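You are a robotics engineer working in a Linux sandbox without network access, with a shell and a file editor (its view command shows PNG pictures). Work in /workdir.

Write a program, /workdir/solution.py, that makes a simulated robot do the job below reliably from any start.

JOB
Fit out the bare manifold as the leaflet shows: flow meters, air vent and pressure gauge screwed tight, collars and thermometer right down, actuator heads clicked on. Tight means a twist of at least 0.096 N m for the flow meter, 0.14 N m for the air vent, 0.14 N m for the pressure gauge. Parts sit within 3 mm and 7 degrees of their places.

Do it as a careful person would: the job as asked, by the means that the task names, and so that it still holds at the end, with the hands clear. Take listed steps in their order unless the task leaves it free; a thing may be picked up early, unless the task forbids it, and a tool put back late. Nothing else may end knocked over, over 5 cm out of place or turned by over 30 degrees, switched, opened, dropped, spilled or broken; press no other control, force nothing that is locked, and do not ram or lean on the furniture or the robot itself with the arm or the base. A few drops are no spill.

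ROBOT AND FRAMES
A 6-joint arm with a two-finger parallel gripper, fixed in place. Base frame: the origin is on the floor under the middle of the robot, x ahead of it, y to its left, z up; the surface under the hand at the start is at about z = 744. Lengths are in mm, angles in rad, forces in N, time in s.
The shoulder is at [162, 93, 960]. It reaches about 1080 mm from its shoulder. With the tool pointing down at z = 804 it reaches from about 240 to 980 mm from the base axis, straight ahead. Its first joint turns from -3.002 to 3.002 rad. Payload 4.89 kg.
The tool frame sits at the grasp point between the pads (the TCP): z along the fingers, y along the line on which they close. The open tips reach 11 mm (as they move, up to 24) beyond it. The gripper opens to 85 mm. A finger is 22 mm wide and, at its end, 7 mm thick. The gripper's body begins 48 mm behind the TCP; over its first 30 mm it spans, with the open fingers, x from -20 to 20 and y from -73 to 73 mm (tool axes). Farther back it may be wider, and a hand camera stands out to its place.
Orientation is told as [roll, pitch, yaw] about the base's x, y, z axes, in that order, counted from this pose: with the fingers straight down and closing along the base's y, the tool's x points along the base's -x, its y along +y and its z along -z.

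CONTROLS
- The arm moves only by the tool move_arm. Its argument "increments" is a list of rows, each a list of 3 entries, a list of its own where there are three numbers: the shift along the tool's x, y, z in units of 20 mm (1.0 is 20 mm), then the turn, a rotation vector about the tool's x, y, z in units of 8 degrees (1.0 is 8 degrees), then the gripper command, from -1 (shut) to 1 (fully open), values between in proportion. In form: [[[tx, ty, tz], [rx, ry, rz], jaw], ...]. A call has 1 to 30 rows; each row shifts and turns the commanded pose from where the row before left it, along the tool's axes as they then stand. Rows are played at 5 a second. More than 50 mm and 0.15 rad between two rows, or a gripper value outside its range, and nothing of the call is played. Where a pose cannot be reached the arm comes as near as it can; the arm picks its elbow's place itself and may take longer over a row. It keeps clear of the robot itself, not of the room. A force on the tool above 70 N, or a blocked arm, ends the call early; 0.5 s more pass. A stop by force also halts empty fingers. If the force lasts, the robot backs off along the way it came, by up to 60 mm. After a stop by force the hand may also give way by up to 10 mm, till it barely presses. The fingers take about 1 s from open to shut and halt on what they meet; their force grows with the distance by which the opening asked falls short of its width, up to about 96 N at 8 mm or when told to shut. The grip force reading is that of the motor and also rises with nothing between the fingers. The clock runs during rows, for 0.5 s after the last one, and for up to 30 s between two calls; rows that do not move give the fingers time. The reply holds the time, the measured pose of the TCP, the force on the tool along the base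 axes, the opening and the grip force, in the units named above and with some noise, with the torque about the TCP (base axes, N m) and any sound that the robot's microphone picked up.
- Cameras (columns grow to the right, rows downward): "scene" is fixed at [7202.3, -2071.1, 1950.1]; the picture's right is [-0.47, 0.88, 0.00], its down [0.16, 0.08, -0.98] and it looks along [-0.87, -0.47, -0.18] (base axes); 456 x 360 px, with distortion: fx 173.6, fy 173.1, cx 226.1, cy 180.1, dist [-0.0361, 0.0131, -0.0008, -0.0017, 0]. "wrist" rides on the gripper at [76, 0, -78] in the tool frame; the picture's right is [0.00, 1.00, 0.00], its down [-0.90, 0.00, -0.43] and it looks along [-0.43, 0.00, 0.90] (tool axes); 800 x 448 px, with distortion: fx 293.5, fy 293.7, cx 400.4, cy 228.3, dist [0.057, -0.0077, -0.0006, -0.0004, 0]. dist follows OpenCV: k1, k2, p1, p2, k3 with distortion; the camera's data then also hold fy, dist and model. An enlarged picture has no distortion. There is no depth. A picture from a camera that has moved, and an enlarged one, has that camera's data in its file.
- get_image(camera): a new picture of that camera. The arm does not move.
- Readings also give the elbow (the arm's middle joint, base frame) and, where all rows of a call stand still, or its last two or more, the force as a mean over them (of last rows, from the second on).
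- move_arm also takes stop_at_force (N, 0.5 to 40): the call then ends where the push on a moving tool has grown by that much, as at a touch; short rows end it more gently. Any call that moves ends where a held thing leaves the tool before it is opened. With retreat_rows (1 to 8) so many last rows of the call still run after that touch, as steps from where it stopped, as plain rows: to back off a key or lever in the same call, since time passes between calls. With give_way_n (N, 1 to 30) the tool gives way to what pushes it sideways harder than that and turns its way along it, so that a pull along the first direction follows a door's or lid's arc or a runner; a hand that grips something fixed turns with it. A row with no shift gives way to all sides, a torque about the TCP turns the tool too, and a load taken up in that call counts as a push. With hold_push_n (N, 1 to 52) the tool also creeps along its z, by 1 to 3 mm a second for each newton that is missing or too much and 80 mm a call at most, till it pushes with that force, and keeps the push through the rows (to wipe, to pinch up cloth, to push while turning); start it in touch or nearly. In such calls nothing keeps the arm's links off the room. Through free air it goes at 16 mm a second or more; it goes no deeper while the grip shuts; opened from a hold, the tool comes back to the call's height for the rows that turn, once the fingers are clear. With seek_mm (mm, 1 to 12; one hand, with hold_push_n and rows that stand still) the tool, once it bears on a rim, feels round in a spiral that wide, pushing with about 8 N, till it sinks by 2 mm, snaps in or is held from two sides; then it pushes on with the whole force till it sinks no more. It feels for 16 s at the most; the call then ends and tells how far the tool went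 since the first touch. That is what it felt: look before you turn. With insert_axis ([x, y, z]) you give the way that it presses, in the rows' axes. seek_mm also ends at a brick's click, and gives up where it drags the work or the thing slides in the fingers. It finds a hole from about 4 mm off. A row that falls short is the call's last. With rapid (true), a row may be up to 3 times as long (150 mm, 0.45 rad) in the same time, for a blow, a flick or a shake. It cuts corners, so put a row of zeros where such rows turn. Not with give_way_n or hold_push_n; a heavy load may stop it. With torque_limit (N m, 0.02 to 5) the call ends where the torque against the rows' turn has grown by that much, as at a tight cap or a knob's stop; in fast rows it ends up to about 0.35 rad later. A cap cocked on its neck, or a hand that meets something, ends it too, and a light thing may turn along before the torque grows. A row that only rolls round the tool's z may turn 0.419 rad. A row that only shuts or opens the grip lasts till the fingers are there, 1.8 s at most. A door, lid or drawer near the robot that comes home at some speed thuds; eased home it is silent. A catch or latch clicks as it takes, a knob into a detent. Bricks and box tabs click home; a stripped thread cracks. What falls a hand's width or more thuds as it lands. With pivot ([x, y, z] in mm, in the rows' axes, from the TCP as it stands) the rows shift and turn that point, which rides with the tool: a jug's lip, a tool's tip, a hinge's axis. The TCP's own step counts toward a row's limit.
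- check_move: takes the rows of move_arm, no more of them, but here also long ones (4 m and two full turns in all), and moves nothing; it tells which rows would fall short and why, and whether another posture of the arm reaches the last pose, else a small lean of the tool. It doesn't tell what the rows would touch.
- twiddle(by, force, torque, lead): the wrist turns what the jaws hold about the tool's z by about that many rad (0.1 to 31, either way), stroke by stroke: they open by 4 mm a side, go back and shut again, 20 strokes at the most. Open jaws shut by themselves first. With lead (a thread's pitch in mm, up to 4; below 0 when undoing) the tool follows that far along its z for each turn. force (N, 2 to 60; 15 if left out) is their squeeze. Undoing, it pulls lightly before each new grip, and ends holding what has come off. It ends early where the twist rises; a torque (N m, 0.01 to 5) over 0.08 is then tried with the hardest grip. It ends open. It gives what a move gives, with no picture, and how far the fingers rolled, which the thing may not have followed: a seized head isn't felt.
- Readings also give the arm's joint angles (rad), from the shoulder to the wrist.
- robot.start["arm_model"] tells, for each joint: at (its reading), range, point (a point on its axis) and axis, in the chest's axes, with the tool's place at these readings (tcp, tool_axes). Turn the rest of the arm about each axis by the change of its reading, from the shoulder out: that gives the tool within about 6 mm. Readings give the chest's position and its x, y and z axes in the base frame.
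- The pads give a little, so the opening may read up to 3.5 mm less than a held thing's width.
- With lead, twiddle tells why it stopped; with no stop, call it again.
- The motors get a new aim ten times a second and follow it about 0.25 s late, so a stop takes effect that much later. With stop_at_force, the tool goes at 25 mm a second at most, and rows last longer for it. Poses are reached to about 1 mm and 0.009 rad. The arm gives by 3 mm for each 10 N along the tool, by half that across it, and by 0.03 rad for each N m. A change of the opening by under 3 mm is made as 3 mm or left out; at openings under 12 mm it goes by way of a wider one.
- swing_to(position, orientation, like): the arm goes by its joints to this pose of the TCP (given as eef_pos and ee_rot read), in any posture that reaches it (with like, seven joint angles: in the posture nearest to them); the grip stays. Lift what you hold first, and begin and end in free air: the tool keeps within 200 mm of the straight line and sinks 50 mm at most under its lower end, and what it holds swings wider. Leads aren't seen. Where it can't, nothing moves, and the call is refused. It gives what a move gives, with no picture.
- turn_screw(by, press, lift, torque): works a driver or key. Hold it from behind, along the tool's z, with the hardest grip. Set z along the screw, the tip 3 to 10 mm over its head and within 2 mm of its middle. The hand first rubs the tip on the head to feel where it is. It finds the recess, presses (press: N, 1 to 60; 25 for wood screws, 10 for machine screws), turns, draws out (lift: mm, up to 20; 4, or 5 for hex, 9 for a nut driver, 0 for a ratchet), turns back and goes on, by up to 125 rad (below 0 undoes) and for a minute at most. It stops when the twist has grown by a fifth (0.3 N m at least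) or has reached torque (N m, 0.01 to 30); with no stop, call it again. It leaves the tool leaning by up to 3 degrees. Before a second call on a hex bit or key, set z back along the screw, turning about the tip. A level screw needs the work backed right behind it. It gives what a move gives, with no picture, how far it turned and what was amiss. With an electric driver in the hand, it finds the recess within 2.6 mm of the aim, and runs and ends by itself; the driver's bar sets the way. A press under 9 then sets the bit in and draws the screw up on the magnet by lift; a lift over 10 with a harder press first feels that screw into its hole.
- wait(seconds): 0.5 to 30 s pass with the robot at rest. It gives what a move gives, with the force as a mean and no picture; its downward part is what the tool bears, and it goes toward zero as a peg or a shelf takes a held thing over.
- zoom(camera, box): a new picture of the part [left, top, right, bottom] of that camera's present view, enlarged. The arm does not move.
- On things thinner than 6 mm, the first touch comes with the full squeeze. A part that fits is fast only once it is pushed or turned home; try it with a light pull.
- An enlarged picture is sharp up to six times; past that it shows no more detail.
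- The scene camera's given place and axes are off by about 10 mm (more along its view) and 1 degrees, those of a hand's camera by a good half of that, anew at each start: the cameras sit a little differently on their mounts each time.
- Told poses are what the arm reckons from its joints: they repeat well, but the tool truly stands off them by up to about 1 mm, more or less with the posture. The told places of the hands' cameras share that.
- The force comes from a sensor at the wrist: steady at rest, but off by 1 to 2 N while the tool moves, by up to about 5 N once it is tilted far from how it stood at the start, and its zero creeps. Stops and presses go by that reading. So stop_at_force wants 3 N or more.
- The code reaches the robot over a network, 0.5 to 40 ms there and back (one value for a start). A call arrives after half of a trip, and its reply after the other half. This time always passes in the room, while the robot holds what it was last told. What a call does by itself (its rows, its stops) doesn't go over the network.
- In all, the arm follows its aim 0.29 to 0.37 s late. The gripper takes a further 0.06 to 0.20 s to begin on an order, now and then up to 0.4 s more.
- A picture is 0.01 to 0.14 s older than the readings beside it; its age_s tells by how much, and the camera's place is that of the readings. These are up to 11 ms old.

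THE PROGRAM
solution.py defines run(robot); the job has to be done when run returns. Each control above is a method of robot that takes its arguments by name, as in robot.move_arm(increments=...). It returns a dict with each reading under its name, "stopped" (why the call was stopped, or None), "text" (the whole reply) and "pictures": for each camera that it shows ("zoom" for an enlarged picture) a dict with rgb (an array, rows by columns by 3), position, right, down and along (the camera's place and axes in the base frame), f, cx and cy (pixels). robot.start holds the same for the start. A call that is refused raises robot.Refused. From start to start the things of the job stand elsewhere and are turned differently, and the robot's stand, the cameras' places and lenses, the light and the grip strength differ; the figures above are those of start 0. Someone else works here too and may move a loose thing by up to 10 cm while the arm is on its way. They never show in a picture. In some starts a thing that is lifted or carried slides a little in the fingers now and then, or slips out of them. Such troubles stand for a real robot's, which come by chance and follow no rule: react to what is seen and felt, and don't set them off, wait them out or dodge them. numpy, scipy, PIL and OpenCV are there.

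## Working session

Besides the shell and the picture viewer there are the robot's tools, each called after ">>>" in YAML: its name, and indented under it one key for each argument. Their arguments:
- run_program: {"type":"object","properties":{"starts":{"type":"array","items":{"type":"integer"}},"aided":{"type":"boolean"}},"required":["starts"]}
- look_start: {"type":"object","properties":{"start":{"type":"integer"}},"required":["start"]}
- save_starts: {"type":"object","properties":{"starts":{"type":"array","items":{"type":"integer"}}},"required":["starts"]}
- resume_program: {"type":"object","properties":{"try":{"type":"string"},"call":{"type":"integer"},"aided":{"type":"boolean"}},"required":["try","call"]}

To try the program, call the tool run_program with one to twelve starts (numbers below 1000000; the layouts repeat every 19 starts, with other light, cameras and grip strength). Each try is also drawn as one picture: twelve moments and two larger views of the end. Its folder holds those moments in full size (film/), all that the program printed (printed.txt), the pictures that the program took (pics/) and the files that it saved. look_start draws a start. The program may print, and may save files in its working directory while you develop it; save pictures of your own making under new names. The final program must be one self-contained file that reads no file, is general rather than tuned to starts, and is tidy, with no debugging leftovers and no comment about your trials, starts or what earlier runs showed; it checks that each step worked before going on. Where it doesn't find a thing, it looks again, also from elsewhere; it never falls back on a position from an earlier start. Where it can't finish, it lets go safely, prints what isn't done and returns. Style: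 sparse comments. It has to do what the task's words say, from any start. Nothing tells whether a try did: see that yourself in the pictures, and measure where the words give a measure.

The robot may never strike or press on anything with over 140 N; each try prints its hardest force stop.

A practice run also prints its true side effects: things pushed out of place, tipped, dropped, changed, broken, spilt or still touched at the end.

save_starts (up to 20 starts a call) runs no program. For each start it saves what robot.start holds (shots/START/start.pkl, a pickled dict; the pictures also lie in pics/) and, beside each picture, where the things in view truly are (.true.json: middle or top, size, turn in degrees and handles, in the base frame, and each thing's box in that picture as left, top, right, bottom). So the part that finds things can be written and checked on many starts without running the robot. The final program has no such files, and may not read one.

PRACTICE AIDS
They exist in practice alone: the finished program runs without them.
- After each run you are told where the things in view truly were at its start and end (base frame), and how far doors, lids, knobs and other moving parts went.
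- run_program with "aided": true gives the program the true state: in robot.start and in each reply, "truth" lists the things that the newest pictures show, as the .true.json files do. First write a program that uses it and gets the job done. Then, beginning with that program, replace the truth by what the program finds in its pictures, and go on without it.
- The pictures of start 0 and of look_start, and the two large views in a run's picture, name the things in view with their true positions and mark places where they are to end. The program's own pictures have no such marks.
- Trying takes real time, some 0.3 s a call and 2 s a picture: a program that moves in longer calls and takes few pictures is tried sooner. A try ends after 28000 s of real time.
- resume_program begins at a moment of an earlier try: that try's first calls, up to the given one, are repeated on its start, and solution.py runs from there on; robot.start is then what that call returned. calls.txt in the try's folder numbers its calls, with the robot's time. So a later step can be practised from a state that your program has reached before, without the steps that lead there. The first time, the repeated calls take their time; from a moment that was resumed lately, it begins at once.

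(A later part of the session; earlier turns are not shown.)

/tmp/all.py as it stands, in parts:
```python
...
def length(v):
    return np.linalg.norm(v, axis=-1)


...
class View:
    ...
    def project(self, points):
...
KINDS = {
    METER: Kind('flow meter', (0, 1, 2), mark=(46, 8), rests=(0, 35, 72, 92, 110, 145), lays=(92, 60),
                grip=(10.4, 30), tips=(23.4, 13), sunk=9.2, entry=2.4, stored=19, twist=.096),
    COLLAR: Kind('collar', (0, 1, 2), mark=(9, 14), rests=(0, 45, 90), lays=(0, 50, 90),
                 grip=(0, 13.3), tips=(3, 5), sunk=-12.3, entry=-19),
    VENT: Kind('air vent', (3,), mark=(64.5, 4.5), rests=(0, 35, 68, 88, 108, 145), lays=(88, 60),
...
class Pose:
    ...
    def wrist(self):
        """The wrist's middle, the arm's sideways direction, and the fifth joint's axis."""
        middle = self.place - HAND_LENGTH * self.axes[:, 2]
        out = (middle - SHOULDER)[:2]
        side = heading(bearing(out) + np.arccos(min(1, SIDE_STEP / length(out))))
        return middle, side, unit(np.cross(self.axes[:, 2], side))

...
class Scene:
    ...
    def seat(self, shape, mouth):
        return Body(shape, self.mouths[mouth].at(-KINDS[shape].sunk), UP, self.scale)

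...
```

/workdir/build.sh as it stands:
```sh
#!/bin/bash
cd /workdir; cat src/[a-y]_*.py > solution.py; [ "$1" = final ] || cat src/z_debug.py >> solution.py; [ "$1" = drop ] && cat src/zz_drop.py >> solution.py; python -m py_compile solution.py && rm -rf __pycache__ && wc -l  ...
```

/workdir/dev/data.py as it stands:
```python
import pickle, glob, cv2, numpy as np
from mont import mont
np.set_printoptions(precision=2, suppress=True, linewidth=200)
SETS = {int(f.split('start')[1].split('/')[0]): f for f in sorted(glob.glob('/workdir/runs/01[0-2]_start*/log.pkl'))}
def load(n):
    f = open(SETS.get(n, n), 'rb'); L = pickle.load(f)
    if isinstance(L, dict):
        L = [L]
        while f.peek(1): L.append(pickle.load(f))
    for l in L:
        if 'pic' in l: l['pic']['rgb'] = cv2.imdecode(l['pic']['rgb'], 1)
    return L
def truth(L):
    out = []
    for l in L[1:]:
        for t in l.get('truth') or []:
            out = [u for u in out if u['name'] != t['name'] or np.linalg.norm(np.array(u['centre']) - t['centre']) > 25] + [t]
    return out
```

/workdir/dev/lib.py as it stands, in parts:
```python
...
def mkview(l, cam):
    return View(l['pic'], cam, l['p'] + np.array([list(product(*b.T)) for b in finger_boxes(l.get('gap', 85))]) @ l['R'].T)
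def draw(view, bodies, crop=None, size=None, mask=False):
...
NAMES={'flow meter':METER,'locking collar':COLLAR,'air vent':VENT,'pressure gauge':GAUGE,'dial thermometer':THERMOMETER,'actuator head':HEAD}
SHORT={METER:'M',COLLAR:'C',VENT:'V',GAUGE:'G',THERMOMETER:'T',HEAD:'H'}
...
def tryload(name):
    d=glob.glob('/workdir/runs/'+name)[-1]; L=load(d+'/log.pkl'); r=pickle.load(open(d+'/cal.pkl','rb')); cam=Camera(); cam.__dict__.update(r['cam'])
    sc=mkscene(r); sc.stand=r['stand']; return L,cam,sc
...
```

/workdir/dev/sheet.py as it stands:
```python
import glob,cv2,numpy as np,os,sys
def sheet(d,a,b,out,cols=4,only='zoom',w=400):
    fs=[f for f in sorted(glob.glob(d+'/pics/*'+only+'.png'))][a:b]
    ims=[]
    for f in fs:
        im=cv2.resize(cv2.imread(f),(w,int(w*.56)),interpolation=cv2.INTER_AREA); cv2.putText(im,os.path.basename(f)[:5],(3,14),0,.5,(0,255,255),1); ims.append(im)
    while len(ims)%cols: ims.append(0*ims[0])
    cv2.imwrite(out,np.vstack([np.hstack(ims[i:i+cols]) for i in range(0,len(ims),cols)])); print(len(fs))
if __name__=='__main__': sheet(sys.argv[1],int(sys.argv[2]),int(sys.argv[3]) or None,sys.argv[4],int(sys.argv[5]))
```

View /tmp/a.png

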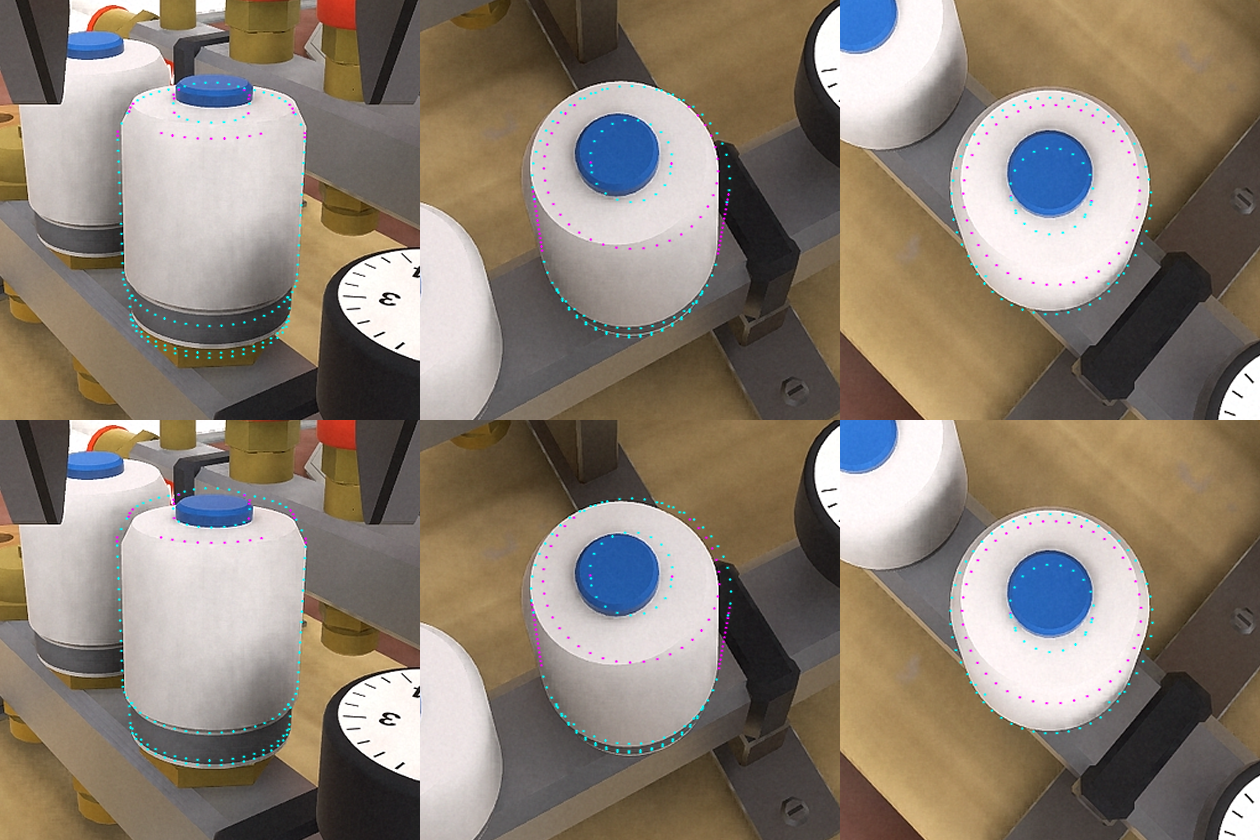

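```bash
cd /workdir/dev && cat > t26.py <<'E'
from lib import *
for f in sorted(glob.glob('/workdir/runs/0*/log.pkl')):
    run=f.split('/')[3]
    if int(run[:3])<12 or not os.path.exists(f[:-7]+'cal.pkl'): continue
    txt=open(f[:-3]+'txt').read()
    if ' err ' not in txt: continue
    L,cam,sc=tryload(run)
    last={}
    for l in L:
        for t in l['truth'] or []:
            if t['name'] in NAMES:
                sh=NAMES[t['name']]
                for i in KINDS[sh].mouths:
                    d=np.array(t['centre'])-sc.seat(sh,i).middle
                    if length(d)<7: last[SHORT[sh]+str(i)]=(t['tilt'],d.round(1).tolist())
    print(run,{k:v for k,v in last.items() if k[0]=='H'},{k:v[0] for k,v in last.items() if k[0]!='H' and v[0]})
    print('    ',re.findall(r'find_in_hand <head .*lean (\d+).*tilt (\d+)',txt))
E
python t26.py; cd ..; grep -h "find_in_hand <head" runs/02[89]*/log.txt runs/030*/log.txt | grep -o "lean [0-9]*" | sort | uniq -c | sort -k3n
```

```text
013_start21 {'H7': (3, [-0.7, -1.3, 1.7]), 'H8': (0, [-0.3, 0.2, -0.3]), 'H6': (0, [-0.2, 0.3, -0.3])} {}
     [('4', '1'), ('7', '4'), ('3', '4'), ('4', '1'), ('0', '0'), ('0', '0')]
014_start38 {'H7': (1, [0.0, 0.8, -0.1]), 'H8': (1, [-0.0, 0.9, -0.1]), 'H6': (0, [0.1, 0.7, -0.1])} {}
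     [('0', '0'), ('0', '0'), ('0', '1')]
014_start40 {'H7': (0, [0.7, -0.5, -0.5]), 'H8': (0, [0.1, -0.1, -0.5]), 'H6': (1, [1.2, -1.0, 0.5])} {}
     [('0', '0'), ('0', '0'), ('1', '2')]
014_start42 {'H7': (0, [-0.2, -0.8, -0.1]), 'H8': (0, [-0.6, -0.5, -0.1]), 'H6': (0, [0.2, -0.2, -0.1])} {}
     [('0', '0'), ('0', '1'), ('1', '0')]
014_start47 {'H7': (0, [-0.4, -0.2, 0.8]), 'H8': (1, [0.3, 0.9, 0.8]), 'H6': (1, [0.9, -0.2, 1.8])} {}
     [('0', '0'), ('0', '1'), ('1', '0')]
014_start48 {} {}
     []
014_start50 {'H7': (1, [0.6, -0.4, 0.6])} {}
     [('1', '1')]
014_start52 {'H7': (0, [0.8, -0.2, 0.1])} {}
     [('0', '1')]
014_start53 {} {}
     []
014_start54 {'H7': (1, [1.2, 0.4, 0.9]), 'H8': (0, [0.4, 0.1, -0.1]), 'H6': (1, [-0.0, -0.2, -0.1])} {}
     [('0', '2'), ('1', '0'), ('1', '0'), ('0', '1'), ('0', '1')]
014_start55 {'H7': (0, [0.8, 0.6, 0.0]), 'H8': (0, [0.3, 0.8, 0.0]), 'H6': (2, [0.2, 0.3, 1.0])} {}
     [('2', '1'), ('0', '1'), ('2', '0'), ('2', '1'), ('0', '2')]
017_start48 {} {}
     []
017_start53 {'H7': (0, [-0.2, 0.2, 0.3]), 'H8': (1, [-0.8, 0.2, 0.3]), 'H6': (2, [0.4, 1.2, 0.3])} {}
     [('0', '0'), ('1', '1'), ('2', '2')]
018_start39 {'H7': (0, [0.5, 0.6, 0.8]), 'H8': (0, [0.7, 0.5, 0.8]), 'H6': (0, [0.2, 0.7, 0.8])} {}
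     [('0', '1'), ('0', '0'), ('0', '0')]
018_start41 {'H7': (0, [-0.1, 0.7, 0.6]), 'H8': (0, [0.4, 1.1, 0.6]), 'H6': (1, [0.4, 0.3, 0.6])} {}
     [('0', '0'), ('1', '0'), ('1', '0'), ('0', '1')]
018_start43 {'H7': (2, [0.2, -0.6, -0.2]), 'H8': (0, [-0.9, -0.8, -0.2]), 'H6': (0, [-0.7, -0.5, -0.2])} {}
     [('1', '2'), ('1', '1'), ('0', '1')]
018_start44 {'H7': (0, [0.2, -0.3, 0.4]), 'H8': (0, [0.4, 0.1, 0.4]), 'H6': (0, [0.1, 0.3, 0.4])} {}
     [('0', '0'), ('2', '0'), ('0', '0')]
018_start45 {'H7': (0, [0.2, 0.3, 0.5]), 'H8': (0, [0.5, -0.2, 0.5]), 'H6': (1, [1.0, -0.2, 0.5])} {}
     [('2', '2'), ('0', '1'), ('2', '2'), ('0', '1')]
018_start46 {'H7': (0, [-0.8, 0.2, 0.9]), 'H8': (0, [-0.6, 0.3, 0.9]), 'H6': (0, [-0.9, 0.2, 0.9])} {}
     [('0', '0'), ('0', '1'), ('0', '1')]
018_start48 {'H7': (1, [-0.2, -0.0, -0.7]), 'H8': (1, [-0.1, 0.3, -0.7]), 'H6': (0, [-0.2, 0.6, -0.7])} {}
     [('0', '1'), ('1', '1'), ('1', '1')]
018_start49 {'H7': (1, [-0.6, -0.3, 1.1]), 'H8': (1, [-0.7, -0.2, 1.1]), 'H6': (0, [-0.5, -0.4, 0.1])} {}
     [('0', '0'), ('3', '4'), ('0', '1'), ('0', '0')]
018_start50 {'H7': (0, [0.9, -0.5, 0.8]), 'H8': (0, [1.0, 0.0, 0.8]), 'H6': (1, [-0.2, -1.0, 0.8])} {}
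     [('0', '1'), ('0', '0'), ('1', '2')]
018_start51 {'H7': (0, [0.2, -0.5, 1.6]), 'H8': (0, [-0.8, 0.5, 1.6]), 'H6': (1, [0.2, 0.6, 1.6])} {}
     [('1', '0'), ('1', '0'), ('0', '1')]
018_start52 {'H7': (0, [1.1, -0.4, 0.7]), 'H8': (0, [0.8, -0.1, 0.7]), 'H6': (0, [0.4, 0.2, 0.7])} {}
     [('1', '0'), ('0', '0'), ('1', '1')]
019_start38 {'H7': (0, [-0.1, 0.5, -0.0]), 'H8': (1, [0.9, 0.6, -0.0]), 'H6': (0, [0.0, 0.5, -0.0])} {'C0': 180}
     [('1', '1'), ('0', '1'), ('0', '1'), ('1', '0'), ('0', '1')]
019_start40 {'H7': (0, [-0.3, -0.4, 0.1]), 'H8': (0, [0.2, 0.1, 0.1]), 'H6': (0, [0.3, 0.2, 0.1])} {}
     [('0', '0'), ('0', '0')]
019_start42 {'H7': (1, [-0.4, -0.8, 0.4]), 'H8': (0, [-0.8, -0.5, -0.6]), 'H6': (0, [0.1, -0.1, -0.6])} {}
     [('2', '0'), ('1', '0'), ('1', '0')]
019_start43 {'H7': (0, [-0.6, -0.6, 0.2]), 'H8': (1, [-0.7, 0.3, 0.2])} {}
     [('2', '1'), ('1', '2')]
019_start44 {'H7': (0, [-0.0, -0.2, 1.6]), 'H8': (0, [0.1, 0.2, 0.6]), 'H6': (0, [-0.2, 0.4, 0.6])} {'C0': 180}
     [('0', '0'), ('1', '0'), ('1', '0')]
019_start47 {'H7': (1, [0.6, -0.0, 0.8]), 'H8': (2, [-0.7, 0.1, 1.8])} {}
     [('0', '1'), ('2', '2')]
019_start54 {'H7': (1, [0.3, 0.5, -0.1]), 'H8': (1, [0.5, 0.1, -0.1])} {}
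     [('1', '0'), ('1', '1')]
019_start56 {'H7': (1, [0.2, -0.7, -0.3]), 'H8': (1, [0.3, 0.4, -0.3])} {}
     [('2', '2'), ('0', '1')]
024_start38 {'H7': (0, [0.0, 0.7, 0.1]), 'H8': (1, [-0.0, 0.8, 0.1])} {'C2': 180}
     [('0', '0'), ('0', '0')]
024_start40 {'H7': (0, [0.7, -0.4, -0.1]), 'H8': (0, [0.2, 0.0, -0.1])} {'C0': 180}
     [('1', '0'), ('1', '1')]
024_start43 {'H7': (0, [-0.9, -0.5, -0.3]), 'H8': (0, [-1.0, 0.4, -0.3]), 'H6': (1, [-0.8, -0.4, -0.3])} {}
     [('0', '1'), ('2', '2'), ('1', '0'), ('1', '1')]
024_start44 {'H7': (0, [0.2, -0.1, 0.6]), 'H8': (0, [0.4, 0.3, 0.6])} {}
     [('0', '0'), ('0', '0')]
024_start47 {'H7': (1, [0.6, -0.1, 1.3]), 'H8': (0, [0.3, -0.1, 1.3]), 'H6': (1, [-0.1, 0.8, 1.3])} {}
     [('0', '1'), ('1', '0'), ('1', '1')]
024_start54 {'H7': (0, [0.3, 0.5, -0.1]), 'H8': (0, [0.5, 0.1, -0.1])} {}
     [('1', '0'), ('0', '1')]
024_start56 {'H7': (1, [-0.6, 0.0, 0.5]), 'H8': (1, [-0.5, 0.2, 1.5])} {}
     [('0', '1'), ('5', '0'), ('0', '1')]
024_start59 {'H7': (0, [0.7, -0.2, 0.4])} {'C1': 180}
     [('0', '0')]
032_start116 {'H7': (0, [0.7, 0.1, 0.3]), 'H8': (0, [0.1, 0.5, 0.3])} {}
     [('1', '0'), ('1', '0')]
032_start122 {'H7': (0, [0.4, 0.1, 1.2]), 'H8': (0, [0.6, -0.0, 1.2]), 'H6': (0, [0.3, 0.3, 1.2])} {}
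     [('0', '0'), ('1', '0'), ('1', '0')]
032_start123 {'H7': (1, [-0.2, 0.3, 1.4]), 'H8': (4, [1.5, -0.5, 1.4]), 'H6': (0, [0.0, 0.2, 0.4])} {}
     [('1', '2'), ('3', '4'), ('2', '1')]
032_start125 {'H7': (1, [0.3, 0.8, 0.5]), 'H8': (0, [0.1, 0.9, 0.5]), 'H6': (0, [0.4, 0.7, 0.5])} {}
     [('0', '1'), ('1', '1'), ('1', '1')]
     58 lean 0
     48 lean 1
      9 lean 2
      1 lean 3
```

```bash
cd /workdir && python - <<'E'
import glob,json
from collections import Counter
c=Counter()
for f in glob.glob('shots/*/**/*wrist.true.json',recursive=True):
    j=json.load(open(f))
    for t in (j if isinstance(j,list) else j.get('things',j)):
        c[t['name'],t.get('tilt')]+=1
print(sorted(c.items(),key=str))
E
ls shots | wc -l; ls pics dev | head -120 | tr '\n' ' '; for s in 114 115 116 119 125; do echo; echo $s; grep -n get_image runs/031_start$s/calls.txt | sed -n '14,15p'; done
```

```text
[(('actuator head', 0), 9), (('actuator head', 90), 97), (('actuator head', 91), 2), (('actuator head', 92), 2), (('air vent', 0), 39), (('dial thermometer', 0), 28), (('dial thermometer', 180), 3), (('dial thermometer', 4), 2), (('dial thermometer', 40), 2), (('dial thermometer', 60), 2), (('dial thermometer', 92), 1), (('flow meter block', 0), 23), (('flow meter', 0), 111), (('gauge block', 0), 16), (('leaflet', 0), 3), (('locking collar', 0), 111), (('pressure gauge', 0), 39)]
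39
dev: base.py cal.pkl cal0.py data.py e.py ed.py ent.py final_031.py gt.pkl hand.pkl hand2.pkl lib.py meas.py mkhand.py mkhand2.py mont.py prof.py sheet.py slips.py so.py t1.py t10.py t11.py t12.py t13.py t14.py t15.py t16.py t17.py t18.py t19.py t2.py t20.py t21.py t22.py t23.py t24.py t25.py t26.py t3.py t4.py t5.py t6.py t7.py t8.py t9.py v1.py v2.py x0.npy zooms.py  pics: 
114
274:274 385.9 s get_image
278:278 389.5 s get_image

115
353:353 510.7 s get_image
357:357 514.4 s get_image

116
62:62 51.9 s get_image
350:350 560.6 s get_image

119
62:62 52.2 s get_image
317:317 464.3 s get_image

125
62:62 56.5 s get_image
618:618 926.5 s get_image
```

```bash
cd /workdir/dev && cat > t27.py <<'E'
from lib import *
rows=[]
for run in ['019_start38','019_start44','024_start40','024_start59']:
    L,cam,sc=tryload(run); got={0:[],180:[]}
    for i,l in enumerate(L):
        if l['pic']['f']<600 or l['held']: continue
        v=mkview(l,cam)
        for t in l['truth'] or []:
            if t['name']=='locking collar' and t['tilt'] in got and t['centre'][2]<sc.table+40:
                c=np.array(t['centre'],float); p=v.project(c)
                if length(p-np.array(v.rgb.shape[1::-1])/2)<60:
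                    im=draw(v,[],(c,21),300); cv2.putText(im,'%s %d'%(run[-2:],t['tilt']),(3,16),0,.6,(255,255,0),2); got[t['tilt']].append(im)
    print(run,{k:len(v) for k,v in got.items()})
    if len(got[0])>1 and len(got[180])>1: rows.append(np.hstack(got[0][1:3]+got[180][-2:]))
cv2.imwrite('/tmp/a.png',np.vstack(rows)[...,::-1])
E
python t27.py
```

```text
019_start38 {0: 6, 180: 0}
019_start44 {0: 6, 180: 3}
024_start40 {0: 9, 180: 3}
024_start59 {0: 9, 180: 3}
```

View /tmp/a.png

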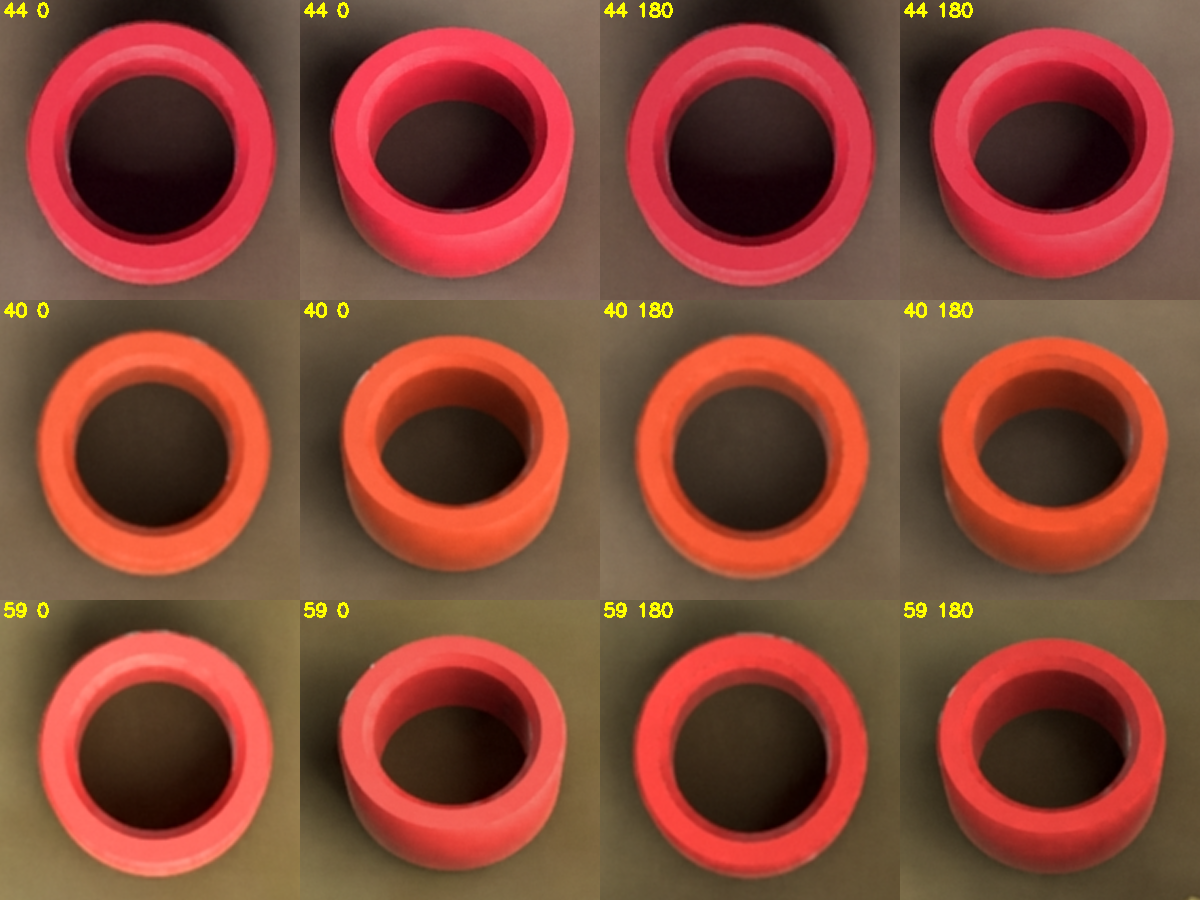

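```bash
cd /workdir && ./build.sh final && cmp solution.py dev/final_031.py && cmp solution.py runs/031_start114/solution.py && echo identical
```

```text
1666 solution.py
identical
```

>>> run_program:
  starts: [126,127,128,129,130,131,132,133,134,135,136,137]
  aided: false

```text
start 126: the program ran to its end; ended at 899 s after 632 calls; force stops 0; side effects: none; picture: runs/033_start126/film.png
truly, at the start (base frame, mm): locking collar middle [599.0, -61.0, 757.0], turned -121.0 degrees; locking collar middle [664.0, -238.0, 757.0], turned -144.0 degrees; locking collar middle [688.0, -163.0, 757.0], turned -159.0 degrees; dial thermometer middle [164.0, -397.0, 774.0], turned 42.0 degrees; flow meter middle [534.0, -80.0, 805.0], turned -148.0 degrees; actuator head middle [41.0, -527.0, 770.0], turned -76.0 degrees; flow meter middle [568.0, -137.0, 805.0], turned -148.0 degrees; actuator head middle [129.0, -570.0, 770.0], turned 84.0 degrees; flow meter middle [603.0, -193.0, 805.0], turned -148.0 degrees; actuator head middle [182.0, -638.0, 770.0], turned -111.0 degrees; air vent middle [261.0, -517.0, 804.0], turned -131.0 degrees; pressure gauge middle [206.0, -470.0, 789.0], turned -131.0 degrees; flow meter block middle [568.0, -137.0, 764.0], turned -58.0 degrees
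truly, at the end (base frame, mm): locking collar middle [458.0, -410.0, 879.0], turned 157.0 degrees; locking collar middle [417.0, -444.0, 879.0], turned 159.0 degrees; locking collar middle [499.0, -375.0, 879.0], turned 147.0 degrees; dial thermometer middle [544.0, -337.0, 869.0], turned 74.0 degrees; flow meter middle [499.0, -375.0, 887.0], turned 82.0 degrees; actuator head middle [396.0, -335.0, 853.0], turned 95.0 degrees; flow meter middle [458.0, -410.0, 887.0], turned 81.0 degrees; actuator head middle [355.0, -369.0, 853.0], turned -120.0 degrees; flow meter middle [417.0, -444.0, 887.0], turned 92.0 degrees; actuator head middle [437.0, -301.0, 853.0], turned 70.0 degrees; air vent middle [369.0, -485.0, 886.0], turned 143.0 degrees; pressure gauge middle [303.0, -412.0, 842.0], turned 138.0 degrees; flow meter block middle [568.0, -137.0, 764.0], turned -58.0 degrees; leaflet middle [757.0, -483.0, 889.0], turned -165.0 degrees; gauge block middle [206.0, -470.0, 764.0], turned -41.0 degrees
The manifold is fitted out.

start 127: the program ran to its end; ended at 863 s after 569 calls; force stops 0; side effects: none; picture: runs/033_start127/film.png
truly, at the start (base frame, mm): locking collar middle [815.0, -223.0, 740.0], turned -119.0 degrees; locking collar middle [756.0, -237.0, 740.0], turned -152.0 degrees; locking collar middle [855.0, -297.0, 740.0], turned -150.0 degrees; dial thermometer middle [268.0, -618.0, 752.0], turned 8.0 degrees; flow meter middle [670.0, -237.0, 787.0], turned -157.0 degrees; actuator head middle [176.0, -652.0, 760.0], turned -127.0 degrees; flow meter middle [694.0, -296.0, 787.0], turned -157.0 degrees; actuator head middle [322.0, -707.0, 753.0], turned 45.0 degrees; flow meter middle [719.0, -355.0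, 787.0], turned -157.0 degrees; actuator head middle [254.0, -772.0, 753.0], turned -82.0 degrees; air vent middle [367.0, -647.0, 786.0], turned -141.0 degrees; pressure gauge middle [323.0, -593.0, 772.0], turned -141.0 degrees
truly, at the end (base frame, mm): locking collar middle [515.0, -564.0, 859.0], turned 178.0 degrees; locking collar middle [555.0, -532.0, 859.0], turned 152.0 degrees; locking collar middle [595.0, -499.0, 859.0], turned 158.0 degrees; dial thermometer middle [639.0, -463.0, 850.0], turned 113.0 degrees; flow meter middle [515.0, -564.0, 866.0], turned 112.0 degrees; actuator head middle [496.0, -459.0, 834.0], turned -96.0 degrees; flow meter middle [555.0, -531.0, 866.0], turned 110.0 degrees; actuator head middle [536.0, -426.0, 834.0], turned 36.0 degrees; flow meter middle [595.0, -498.0, 866.0], turned 127.0 degrees; actuator head middle [455.0, -492.0, 834.0], turned -167.0 degrees; air vent middle [468.0, -603.0, 865.0], turned 165.0 degrees; pressure gauge middle [405.0, -533.0, 823.0], turned 163.0 degrees; flow meter block middle [694.0, -296.0, 748.0], turned -67.0 degrees; leaflet middle [843.0, -616.0, 868.0], turned -165.0 degrees; gauge block middle [323.0, -593.0, 748.0], turned -51.0 degrees
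The manifold is fitted out.

start 128: the program ran to its end; ended at 1231 s after 823 calls; force stops 0; side effects: none; picture: runs/033_start128/film.png
truly, at the start (base frame, mm): locking collar middle [728.0, -71.0, 754.0], turned -129.0 degrees; dial thermometer middle [331.0, -503.0, 759.0], turned 136.0 degrees; flow meter middle [621.0, -164.0, 805.0], turned -125.0 degrees; actuator head middle [217.0, -505.0, 768.0], turned 62.0 degrees; actuator head middle [226.0, -612.0, 768.0], turned -54.0 degrees; actuator head middle [314.0, -724.0, 768.0], turned 174.0 degrees; air vent middle [423.0, -649.0, 804.0], turned -124.0 degrees; pressure gauge middle [359.0, -606.0, 789.0], turned -124.0 degrees; gauge block middle [359.0, -606.0, 762.0], turned -34.0 degrees
truly, at the end (base frame, mm): locking collar middle [516.0, -466.0, 885.0], turned 164.0 degrees; locking collar middle [556.0, -425.0, 885.0], turned -173.0 degrees; locking collar middle [597.0, -384.0, 885.0], turned -168.0 degrees; dial thermometer middle [641.0, -341.0, 875.0], turned 55.0 degrees; flow meter middle [515.0, -466.0, 893.0], turned -68.0 degrees; actuator head middle [442.0, -392.0, 857.0], turned -132.0 degrees; flow meter middle [556.0, -425.0, 893.0], turned -33.0 degrees; actuator head middle [523.0, -311.0, 857.0], turned 44.0 degrees; flow meter middle [597.0, -385.0, 893.0], turned -26.0 degrees; actuator head middle [483.0, -351.0, 857.0], turned 111.0 degrees; air vent middle [467.0, -513.0, 892.0], turned -18.0 degrees; pressure gauge middle [391.0, -442.0, 845.0], turned -4.0 degrees; flow meter block middle [679.0, -204.0, 762.0], turned -35.0 degrees; leaflet middle [864.0, -460.0, 880.0], turned -161.0 degrees
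The manifold is fitted out.

start 129: the program ran to its end; ended at 976 s after 646 calls; force stops 1, the hardest at 70 N; side effects: none; picture: runs/033_start129/film.png
truly, at the start (base frame, mm): locking collar middle [773.0, 14.0, 739.0], turned -139.0 degrees; locking collar middle [847.0, -54.0, 739.0], turned -157.0 degrees; locking collar middle [907.0, -104.0, 739.0], turned -129.0 degrees; dial thermometer middle [485.0, -488.0, 752.0], turned -41.0 degrees; flow meter middle [688.0, -67.0, 791.0], turned -119.0 degrees; actuator head middle [330.0, -564.0, 753.0], turned -74.0 degrees; flow meter middle [749.0, -102.0, 791.0], turned -119.0 degrees; actuator head middle [464.0, -690.0, 753.0], turned 10.0 degrees; flow meter middle [811.0, -137.0, 791.0], turned -119.0 degrees; actuator head middle [647.0, -661.0, 753.0], turned 121.0 degrees; air vent middle [471.0, -551.0, 790.0], turned -135.0 degrees; pressure gauge middle [417.0, -496.0, 774.0], turned -135.0 degrees; gauge block middle [417.0, -496.0, 747.0], turned -45.0 degrees
truly, at the end (base frame, mm): locking collar middle [713.0, -322.0, 870.0], turned 167.0 degrees; locking collar middle [678.0, -367.0, 870.0], turned 149.0 degrees; locking collar middle [641.0, -411.0, 870.0], turned 176.0 degrees; dial thermometer middle [751.0, -272.0, 860.0], turned 74.0 degrees; flow meter middle [642.0, -411.0, 878.0], turned 79.0 degrees; actuator head middle [631.0, -256.0, 842.0], turned 83.0 degrees; flow meter middle [678.0, -366.0, 878.0], turned 84.0 degrees; actuator head middle [560.0, -347.0, 842.0], turned -121.0 degrees; flow meter middle [713.0, -321.0, 878.0], turned 93.0 degrees; actuator head middle [596.0, -302.0, 842.0], turned 138.0 degrees; air vent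 middle [600.0, -464.0, 877.0], turned 87.0 degrees; pressure gauge middle [516.0, -403.0, 830.0], turned 100.0 degrees; flow meter block middle [749.0, -102.0, 747.0], turned -30.0 degrees; leaflet middle [989.0, -361.0, 867.0], turned -153.0 degrees
The manifold is fitted out.

start 130: the program ran to its end; ended at 935 s after 591 calls; force stops 0; side effects: none; picture: runs/033_start130/film.png
truly, at the start (base frame, mm): locking collar middle [628.0, -17.0, 750.0], turned -107.0 degrees; locking collar middle [712.0, -136.0, 750.0], turned -167.0 degrees; locking collar middle [737.0, -196.0, 750.0], turned -139.0 degrees; dial thermometer middle [321.0, -312.0, 761.0], turned -158.0 degrees; flow meter middle [554.0, -156.0, 796.0], turned -126.0 degrees; actuator head middle [106.0, -441.0, 762.0], turned -58.0 degrees; flow meter middle [606.0, -193.0, 796.0], turned -126.0 degrees; actuator head middle [242.0, -569.0, 762.0], turned 44.0 degrees; flow meter middle [657.0, -230.0, 796.0], turned -126.0 degrees; actuator head middle [360.0, -652.0, 769.0], turned -119.0 degrees; air vent middle [321.0, -555.0, 795.0], turned -132.0 degrees; pressure gauge middle [270.0, -508.0, 781.0], turned -132.0 degrees; flow meter block middle [606.0, -193.0, 757.0], turned -36.0 degrees
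truly, at the end (base frame, mm): locking collar middle [527.0, -366.0, 868.0], turned -170.0 degrees; locking collar middle [489.0, -401.0, 868.0], turned 134.0 degrees; locking collar middle [451.0, -436.0, 868.0], turned 162.0 degrees; dial thermometer middle [569.0, -329.0, 858.0], turned -173.0 degrees; flow meter middle [489.0, -401.0, 875.0], turned 12.0 degrees; actuator head middle [426.0, -332.0, 842.0], turned -143.0 degrees; flow meter middle [527.0, -367.0, 875.0], turned 35.0 degrees; actuator head middle [464.0, -297.0, 842.0], turned 78.0 degrees; flow meter middle [451.0, -436.0, 875.0], turned 21.0 degrees; actuator head middle [388.0, -367.0, 842.0], turned -146.0 degrees; air vent middle [406.0, -477.0, 874.0], turned 50.0 degrees; pressure gauge middle [341.0, -410.0, 832.0], turned 48.0 degrees; flow meter block middle [606.0, -193.0, 757.0], turned -36.0 degrees; leaflet middle [737.0, -465.0, 872.0], turned -156.0 degrees
The manifold is fitted out.

start 131: the program ran to its end; ended at 911 s after 601 calls; force stops 0; side effects: none; picture: runs/033_start131/film.png
truly, at the start (base frame, mm): locking collar middle [738.0, -173.0, 749.0], turned -105.0 degrees; locking collar middle [763.0, -263.0, 749.0], turned -168.0 degrees; locking collar middle [832.0, -286.0, 749.0], turned -144.0 degrees; dial thermometer middle [276.0, -554.0, 759.0], turned -98.0 degrees; flow meter middle [626.0, -235.0, 801.0], turned -133.0 degrees; actuator head middle [136.0, -645.0, 764.0], turned 175.0 degrees; flow meter middle [677.0, -283.0, 801.0], turned -133.0 degrees; actuator head middle [182.0, -761.0, 764.0], turned 111.0 degrees; flow meter middle [729.0, -332.0, 801.0], turned -133.0 degrees; actuator head middle [288.0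, -916.0, 764.0], turned -84.0 degrees; air vent middle [354.0, -703.0, 800.0], turned -139.0 degrees; pressure gauge middle [304.0, -644.0, 784.0], turned -139.0 degrees; gauge block middle [304.0, -644.0, 758.0], turned -49.0 degrees
truly, at the end (base frame, mm): locking collar middle [578.0, -492.0, 881.0], turned -162.0 degrees; locking collar middle [490.0, -566.0, 881.0], turned 102.0 degrees; locking collar middle [534.0, -528.0, 881.0], turned 161.0 degrees; dial thermometer middle [625.0, -451.0, 870.0], turned 25.0 degrees; flow meter middle [491.0, -566.0, 889.0], turned 119.0 degrees; actuator head middle [467.0, -450.0, 852.0], turned 121.0 degrees; flow meter middle [534.0, -529.0, 889.0], turned 124.0 degrees; actuator head middle [510.0, -412.0, 853.0], turned 65.0 degrees; flow meter middle [578.0, -492.0, 889.0], turned 134.0 degrees; actuator head middle [423.0, -487.0, 852.0], turned -130.0 degrees; air vent middle [439.0, -610.0, 888.0], turned 152.0 degrees; pressure gauge middle [368.0, -534.0, 841.0], turned 150.0 degrees; flow meter block middle [677.0, -283.0, 758.0], turned -43.0 degrees; leaflet middle [820.0, -604.0, 879.0], turned -159.0 degrees
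The manifold is fitted out.

start 132: the program ran to its end; ended at 904 s after 621 calls; force stops 0; side effects: none; picture: runs/033_start132/film.png
truly, at the start (base frame, mm): locking collar middle [696.0, -130.0, 753.0], turned -119.0 degrees; locking collar middle [786.0, -200.0, 753.0], turned -110.0 degrees; locking collar middle [779.0, -292.0, 753.0], turned -133.0 degrees; dial thermometer middle [266.0, -552.0, 770.0], turned -128.0 degrees; flow meter middle [627.0, -147.0, 800.0], turned -149.0 degrees; actuator head middle [161.0, -530.0, 766.0], turned 86.0 degrees; flow meter middle [660.0, -202.0, 800.0], turned -149.0 degrees; actuator head middle [274.0, -739.0, 766.0], turned -116.0 degrees; flow meter middle [693.0, -257.0, 800.0], turned -149.0 degrees; actuator head middle [525.0, -709.0, 766.0], turned 93.0 degrees; air vent middle [376.0, -638.0, 799.0], turned -128.0 degrees; pressure gauge middle [321.0, -595.0, 784.0], turned -128.0 degrees; flow meter block middle [660.0, -202.0, 760.0], turned -59.0 degrees
truly, at the end (base frame, mm): locking collar middle [510.0, -496.0, 872.0], turned 162.0 degrees; locking collar middle [586.0, -425.0, 872.0], turned -162.0 degrees; locking collar middle [548.0, -461.0, 872.0], turned 178.0 degrees; dial thermometer middle [628.0, -387.0, 862.0], turned -51.0 degrees; flow meter middle [510.0, -496.0, 879.0], turned 35.0 degrees; actuator head middle [523.0, -357.0, 846.0], turned 101.0 degrees; flow meter middle [548.0, -461.0, 879.0], turned 36.0 degrees; actuator head middle [484.0, -392.0, 846.0], turned 126.0 degrees; flow meter middle [586.0, -426.0, 879.0], turned 51.0 degrees; actuator head middle [446.0, -426.0, 847.0], turned -149.0 degrees; air vent middle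 [465.0, -537.0, 878.0], turned 100.0 degrees; pressure gauge middle [398.0, -471.0, 835.0], turned 91.0 degrees; flow meter block middle [660.0, -202.0, 760.0], turned -59.0 degrees
The manifold is fitted out.

start 133: the program ran to its end; ended at 906 s after 581 calls; force stops 0; side effects: none; picture: runs/033_start133/film.png
truly, at the start (base frame, mm): locking collar middle [648.0, -105.0, 751.0], turned -118.0 degrees; locking collar middle [778.0, -188.0, 751.0], turned -122.0 degrees; dial thermometer middle [232.0, -455.0, 762.0], turned -62.0 degrees; flow meter middle [569.0, -132.0, 798.0], turned -126.0 degrees; actuator head middle [174.0, -582.0, 771.0], turned -125.0 degrees; actuator head middle [269.0, -631.0, 764.0], turned 125.0 degrees; actuator head middle [349.0, -690.0, 764.0], turned 132.0 degrees; air vent middle [429.0, -580.0, 798.0], turned -121.0 degrees; pressure gauge middle [368.0, -543.0, 783.0], turned -121.0 degrees; gauge block middle [368.0, -543.0, 758.0], turned -31.0 degrees
truly, at the end (base frame, mm): locking collar middle [572.0, -364.0, 872.0], turned 157.0 degrees; locking collar middle [502.0, -443.0, 872.0], turned 149.0 degrees; locking collar middle [537.0, -404.0, 872.0], turned -175.0 degrees; dial thermometer middle [610.0, -320.0, 863.0], turned 49.0 degrees; flow meter middle [503.0, -444.0, 880.0], turned 160.0 degrees; actuator head middle [465.0, -340.0, 847.0], turned -88.0 degrees; flow meter middle [573.0, -364.0, 880.0], turned 171.0 degrees; actuator head middle [430.0, -380.0, 846.0], turned -162.0 degrees; flow meter middle [538.0, -404.0, 880.0], turned 166.0 degrees; actuator head middle [500.0, -300.0, 846.0], turned 74.0 degrees; air vent middle [462.0, -491.0, 879.0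], turned -161.0 degrees; pressure gauge middle [387.0, -431.0, 835.0], turned -163.0 degrees; flow meter block middle [622.0, -170.0, 758.0], turned -36.0 degrees; leaflet middle [842.0, -442.0, 881.0], turned -154.0 degrees; gauge block middle [368.0, -543.0, 758.0], turned -31.0 degrees
The manifold is fitted out.

start 134: the program ran to its end; ended at 875 s after 587 calls; force stops 0; side effects: none; picture: runs/033_start134/film.png
truly, at the start (base frame, mm): locking collar middle [614.0, 51.0, 754.0], turned 65.0 degrees; locking collar middle [713.0, -26.0, 754.0], turned -118.0 degrees; locking collar middle [789.0, -118.0, 754.0], turned -140.0 degrees; dial thermometer middle [271.0, -355.0, 766.0], turned -37.0 degrees; flow meter middle [612.0, -58.0, 803.0], turned -133.0 degrees; actuator head middle [246.0, -507.0, 768.0], turned 51.0 degrees; flow meter middle [661.0, -103.0, 803.0], turned -133.0 degrees; actuator head middle [246.0, -640.0, 767.0], turned 20.0 degrees; flow meter middle [709.0, -148.0, 803.0], turned -133.0 degrees; actuator head middle [412.0, -646.0, 768.0], turned -38.0 degrees; air vent middle [423.0, -537.0, 802.0], turned -130.0 degrees; pressure gauge middle [368.0, -491.0, 787.0], turned -130.0 degrees; gauge block middle [368.0, -491.0, 762.0], turned -40.0 degrees
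truly, at the end (base frame, mm): locking collar middle [603.0, -286.0, 877.0], turned 4.0 degrees; locking collar middle [569.0, -329.0, 877.0], turned -176.0 degrees; locking collar middle [536.0, -370.0, 877.0], turned 163.0 degrees; dial thermometer middle [639.0, -241.0, 867.0], turned 40.0 degrees; flow meter middle [536.0, -371.0, 884.0], turned 122.0 degrees; actuator head middle [527.0, -226.0, 851.0], turned 52.0 degrees; flow meter middle [569.0, -329.0, 884.0], turned 121.0 degrees; actuator head middle [494.0, -268.0, 851.0], turned 146.0 degrees; flow meter middle [603.0, -287.0, 884.0], turned 110.0 degrees; actuator head middle [460.0, -310.0, 851.0], turned -124.0 degrees; air vent middle [497.0, -420.0, 883.0], turned 166.0 degrees; pressure gauge middle [418.0, -363.0, 840.0], turned 162.0 degrees; flow meter block middle [661.0, -103.0, 762.0], turned -43.0 degrees; leaflet middle [879.0, -330.0, 875.0], turned -152.0 degrees
The manifold is fitted out.

start 135: the program ran to its end; ended at 1226 s after 856 calls; force stops 0; side effects: mf head1 on the floor; picture: runs/033_start135/film.png
truly, at the start (base frame, mm): locking collar middle [759.0, -128.0, 741.0], turned -36.0 degrees; locking collar middle [715.0, -100.0, 741.0], turned -102.0 degrees; locking collar middle [896.0, -206.0, 741.0], turned 156.0 degrees; dial thermometer middle [265.0, -579.0, 753.0], turned -30.0 degrees; flow meter middle [658.0, -156.0, 789.0], turned -150.0 degrees; actuator head middle [271.0, -664.0, 761.0], turned -141.0 degrees; flow meter middle [691.0, -213.0, 789.0], turned -150.0 degrees; actuator head middle [369.0, -685.0, 754.0], turned -73.0 degrees; flow meter middle [724.0, -271.0, 789.0], turned -150.0 degrees; actuator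 head middle [513.0, -848.0, 754.0], turned 20.0 degrees; air vent middle [413.0, -613.0, 788.0], turned -152.0 degrees; pressure gauge middle [379.0, -549.0, 774.0], turned -152.0 degrees; flow meter block middle [691.0, -213.0, 749.0], turned -60.0 degrees
truly, at the end (base frame, mm): locking collar middle [625.0, -470.0, 864.0], turned -93.0 degrees; locking collar middle [661.0, -430.0, 864.0], turned -157.0 degrees; locking collar middle [590.0, -511.0, 864.0], turned 54.0 degrees; dial thermometer middle [699.0, -386.0, 854.0], turned -24.0 degrees; flow meter middle [590.0, -511.0, 871.0], turned -153.0 degrees; actuator head middle [516.0, -446.0, 837.0], turned -160.0 degrees; flow meter middle [625.0, -470.0, 871.0], turned -145.0 degrees; actuator head middle [106.0, -685.0, 14.0], turned -56.0 degrees; flow meter middle [660.0, -430.0, 871.0], turned -133.0 degrees; actuator head middle [552.0, -406.0, 837.0], turned -126.0 degrees; air vent middle [548.0, -558.0, 870.0], turned -118.0 degrees; pressure gauge middle [472.0, -497.0, 826.0], turned -121.0 degrees; flow meter block middle [691.0, -213.0, 749.0], turned -60.0 degrees; leaflet middle [912.0, -502.0, 870.0], turned -152.0 degrees
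Stopped: the part is nowhere to be seen
Not done: actuator head

start 136: the program ran to its end; ended at 1088 s after 733 calls; force stops 0; side effects: none; picture: runs/033_start136/film.png
truly, at the start (base frame, mm): locking collar middle [705.0, 34.0, 742.0], turned -172.0 degrees; locking collar middle [729.0, -69.0, 742.0], turned -120.0 degrees; locking collar middle [822.0, -98.0, 742.0], turned -131.0 degrees; dial thermometer middle [267.0, -317.0, 755.0], turned 38.0 degrees; flow meter middle [627.0, -82.0, 794.0], turned -137.0 degrees; actuator head middle [206.0, -410.0, 756.0], turned -97.0 degrees; flow meter middle [676.0, -134.0, 794.0], turned -137.0 degrees; actuator head middle [255.0, -495.0, 756.0], turned 119.0 degrees; flow meter middle [724.0, -185.0, 794.0], turned -137.0 degrees; actuator head middle [347.0, -626.0, 756.0], turned -9.0 degrees; air vent middle [441.0, -561.0, 793.0], turned -132.0 degrees; pressure gauge middle [384.0, -509.0, 777.0], turned -132.0 degrees; gauge block middle [384.0, -509.0, 751.0], turned -42.0 degrees
truly, at the end (base frame, mm): locking collar middle [600.0, -305.0, 874.0], turned -156.0 degrees; locking collar middle [521.0, -387.0, 874.0], turned -178.0 degrees; locking collar middle [561.0, -346.0, 874.0], turned 174.0 degrees; dial thermometer middle [644.0, -259.0, 863.0], turned 110.0 degrees; flow meter middle [521.0, -387.0, 882.0], turned 147.0 degrees; actuator head middle [446.0, -316.0, 846.0], turned -170.0 degrees; flow meter middle [561.0, -346.0, 882.0], turned 147.0 degrees; actuator head middle [525.0, -233.0, 845.0], turned 81.0 degrees; flow meter middle [600.0, -304.0, 882.0], turned 136.0 degrees; actuator head middle [485.0, -274.0, 845.0], turned 45.0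 degrees; air vent middle [474.0, -436.0, 880.0], turned -170.0 degrees; pressure gauge middle [396.0, -367.0, 834.0], turned -172.0 degrees; flow meter block middle [676.0, -133.0, 751.0], turned -47.0 degrees; leaflet middle [864.0, -384.0, 872.0], turned -158.0 degrees; gauge block middle [384.0, -509.0, 751.0], turned -42.0 degrees
The manifold is fitted out.

start 137: the program ran to its end; ended at 970 s after 623 calls; force stops 0; side effects: none; picture: runs/033_start137/film.png
truly, at the start (base frame, mm): locking collar middle [759.0, 50.0, 749.0], turned -117.0 degrees; locking collar middle [780.0, -38.0, 749.0], turned -150.0 degrees; locking collar middle [841.0, -59.0, 749.0], turned -114.0 degrees; dial thermometer middle [384.0, -392.0, 768.0], turned 81.0 degrees; flow meter middle [668.0, -50.0, 801.0], turned -124.0 degrees; flow meter middle [726.0, -90.0, 801.0], turned -124.0 degrees; actuator head middle [321.0, -575.0, 763.0], turned 16.0 degrees; flow meter middle [785.0, -130.0, 801.0], turned -124.0 degrees; actuator head middle [397.0, -636.0, 763.0], turned 30.0 degrees; air vent middle [490.0, -554.0, 800.0], turned -126.0 degrees; pressure gauge middle [428.0, -509.0, 784.0], turned -126.0 degrees; flow meter block middle [726.0, -90.0, 758.0], turned -34.0 degrees; gauge block middle [428.0, -509.0, 758.0], turned -36.0 degrees
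truly, at the end (base frame, mm): locking collar middle [644.0, -265.0, 881.0], turned -113.0 degrees; locking collar middle [568.0, -351.0, 881.0], turned 121.0 degrees; locking collar middle [606.0, -308.0, 881.0], turned -90.0 degrees; dial thermometer middle [684.0, -218.0, 870.0], turned -24.0 degrees; flow meter middle [568.0, -351.0, 889.0], turned 113.0 degrees; actuator head middle [527.0, -239.0, 852.0], turned 50.0 degrees; flow meter middle [643.0, -265.0, 889.0], turned 124.0 degrees; actuator head middle [564.0, -197.0, 853.0], turned 26.0 degrees; flow meter middle [606.0, -308.0, 889.0], turned 109.0 degrees; actuator head middle [489.0, -283.0, 852.0], turned -135.0 degrees; air vent middle [523.0, -402.0, 888.0], turned 145.0 degrees; pressure gauge middle [442.0, -337.0, 841.0], turned 143.0 degrees; flow meter block middle [726.0, -90.0, 758.0], turned -34.0 degrees; leaflet middle [902.0, -343.0, 872.0], turned -156.0 degrees
The manifold is fitted out.
```

```bash
cd /workdir && cat > dev/pat.py <<'E'
import glob,sys
for d in sorted(glob.glob('/workdir/runs/%s*'%sys.argv[1])):
    C=[l.split() for l in open(d+'/calls.txt') if l.strip()]
    s='';run=0;prev=''
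    for c in C:
        k=c[3]
        if k=='move_arm': run+=1
        elif k in('zoom','get_image'):
            s+=('' if run<=1 else ' %d '%run)+('[%s]'%c[0] if k=='get_image' and run>1 else '')+k[0]; run=0
    print(d[-3:],s[s.index('gggzz')+3:])
E
python dev/pat.py 033; python dev/sheet.py runs/033_start135 -24 0 /tmp/a.png 4
```

```text
126 zzz 4 z 31 zzzz 4 z 54 zzzz 4 z 52 zzzz 4 z 10 zzzz 4 z 10 zzzz 4 z 8 zzzz 4 z 27 zzzz 4 z 31 zzzz 4 z 9 zzzz 5 z 7 zzzz 5 z 7 zzzz 5 z 7 z
127 zzz 4 z 24 zzzz 4 z 54 zzzz 4 z 50 zzzz 4 z 10 zzzz 4 z 8 zzzz 5 z 11 zzzz 4 z 23 zzzz 4 z 25 zzzz 4 z 5 zzzz 4 z 7 zzzz 4 z 9 zzzz 5 zz 9 z
128 zzz 5 z 29 zzzz 4 z 58 zzzz 7 zz 2 [224]gggggzz 10 zzz 8 zzz 9 zzz 4 z 62 zzzz 4 zz 9 zzzz 4 zz 8 zzzz 4 z 8 zzzz 4 z 35 zzzz 5 z 29 zzzz 4 zz 7 zzzz 5 zz 12 z 17 zzzz 5 z 11 z 14 zzzz 6 z 12 z 15 z
129 zzz 5 z 29 zzzz 4 z 58 zzzz 4 z 54 zzzz 4 z 10 zzzz 4 z 11 zzzz 4 z 8 zzzz 4 z 36 z 2 zzz 4 z 36 zzzz 4 z 9 zzzz 5 zz 13 z 13 zzzz 4 z 12 zzzzzz 5 z 13 z
130 zzz 4 z 28 zzzz 4 z 53 zzzz 4 z 60 zzzz 4 z 8 zzzz 4 z 8 zzzz 5 z 8 zzzz 4 z 32 zzzz 4 z 31 zzzz 4 z 7 zzzz 4 z 10 zzzz 4 z 9 zzzz 5 z 11 z
131 zzz 4 z 27 zzzz 4 z 49 zzzz 4 z 53 zzzz 4 z 11 zzzz 4 z 12 zzzz 5 z 8 zzzz 4 z 23 zzzz 4 z 22 zzzz 5 zz 9 zzzz 8 zzz 4 z 12 zzzz 4 z 9 zzzz 4 z 11 z
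132 zzz 4 z 27 zzzz 4 z 56 zzzz 4 z 55 zzzz 4 z 12 zzzz 4 z 11 zzzz 4 z 8 zzzz 4 z 26 zzzz 4 z 29 zzzz 4 z 7 zzzz 4 z 7 zzzz 5 z 6 zzzzzz 5 z 7 z
133 zzz 4 z 23 zzzz 4 z 48 zzzz 4 z 53 zzzz 4 z 8 zzzz 4 z 11 zzzz 4 z 8 zzzz 4 z 25 zzzz 5 z 26 zzzz 8 zzz 4 z 7 zzzz 4 z 6 zzzz 5 zz 6 zzzz 5 z 8 z
134 zzz 4 z 26 zzzz 4 z 56 zzzz 4 z 54 zzzz 4 z 9 zzzz 4 z 11 zzzz 4 z 9 zzzz 4 z 23 zzzz 4 z 22 zzzz 4 z 9 zzz 2 z 5 z 9 zzzz 4 z 8 zzzz 5 z 8 z
135 zzz 4 z 27 zzzz 4 z 63 zzzz 4 z 69 zzzz 8 [313]gggggzzz 4 z 8 zzzz 4 z 13 zzzz 4 z 8 zzzz 5 z 29 zzzz 4 z 30 zzzz 4 z 7 zzzz 4 z 12 z 16 zzzz 4 z 11 zzzz 8 [670]ggggg 2 [691]ggggg 2 [712]ggggg 2 [733]ggggg 2 [754]gggg 2 [771]ggggg 2 [792]ggggg 2 [813]ggggzz 2 [838]ggggg
136 zzz 4 z 26 zzzz 4 z 72 zzzz 5 z 68 zzzz 8 [317]gggggzzz 4 z 15 zzzz 4 z 7 zzzz 5 z 7 zzzz 4 z 34 zzzz 5 z 36 zzzz 4 z 8 zzzz 5 z 11 z 13 zzzz 4 z 11 z 11 zzzzzz 4 z 12 z 12 z
137 zzz 4 z 28 zzzz 4 z 54 zzzz 4 zz 54 zzzz 4 z 11 zzzz 4 z 11 zzzz 4 z 8 zzzz 5 z 35 zzzz 5 z 35 zzzz 8 zzz 4 z 7 zzzz 5 z 9 z 2 zzz 4 z 9 zzzz 6 z 7 z
24
```

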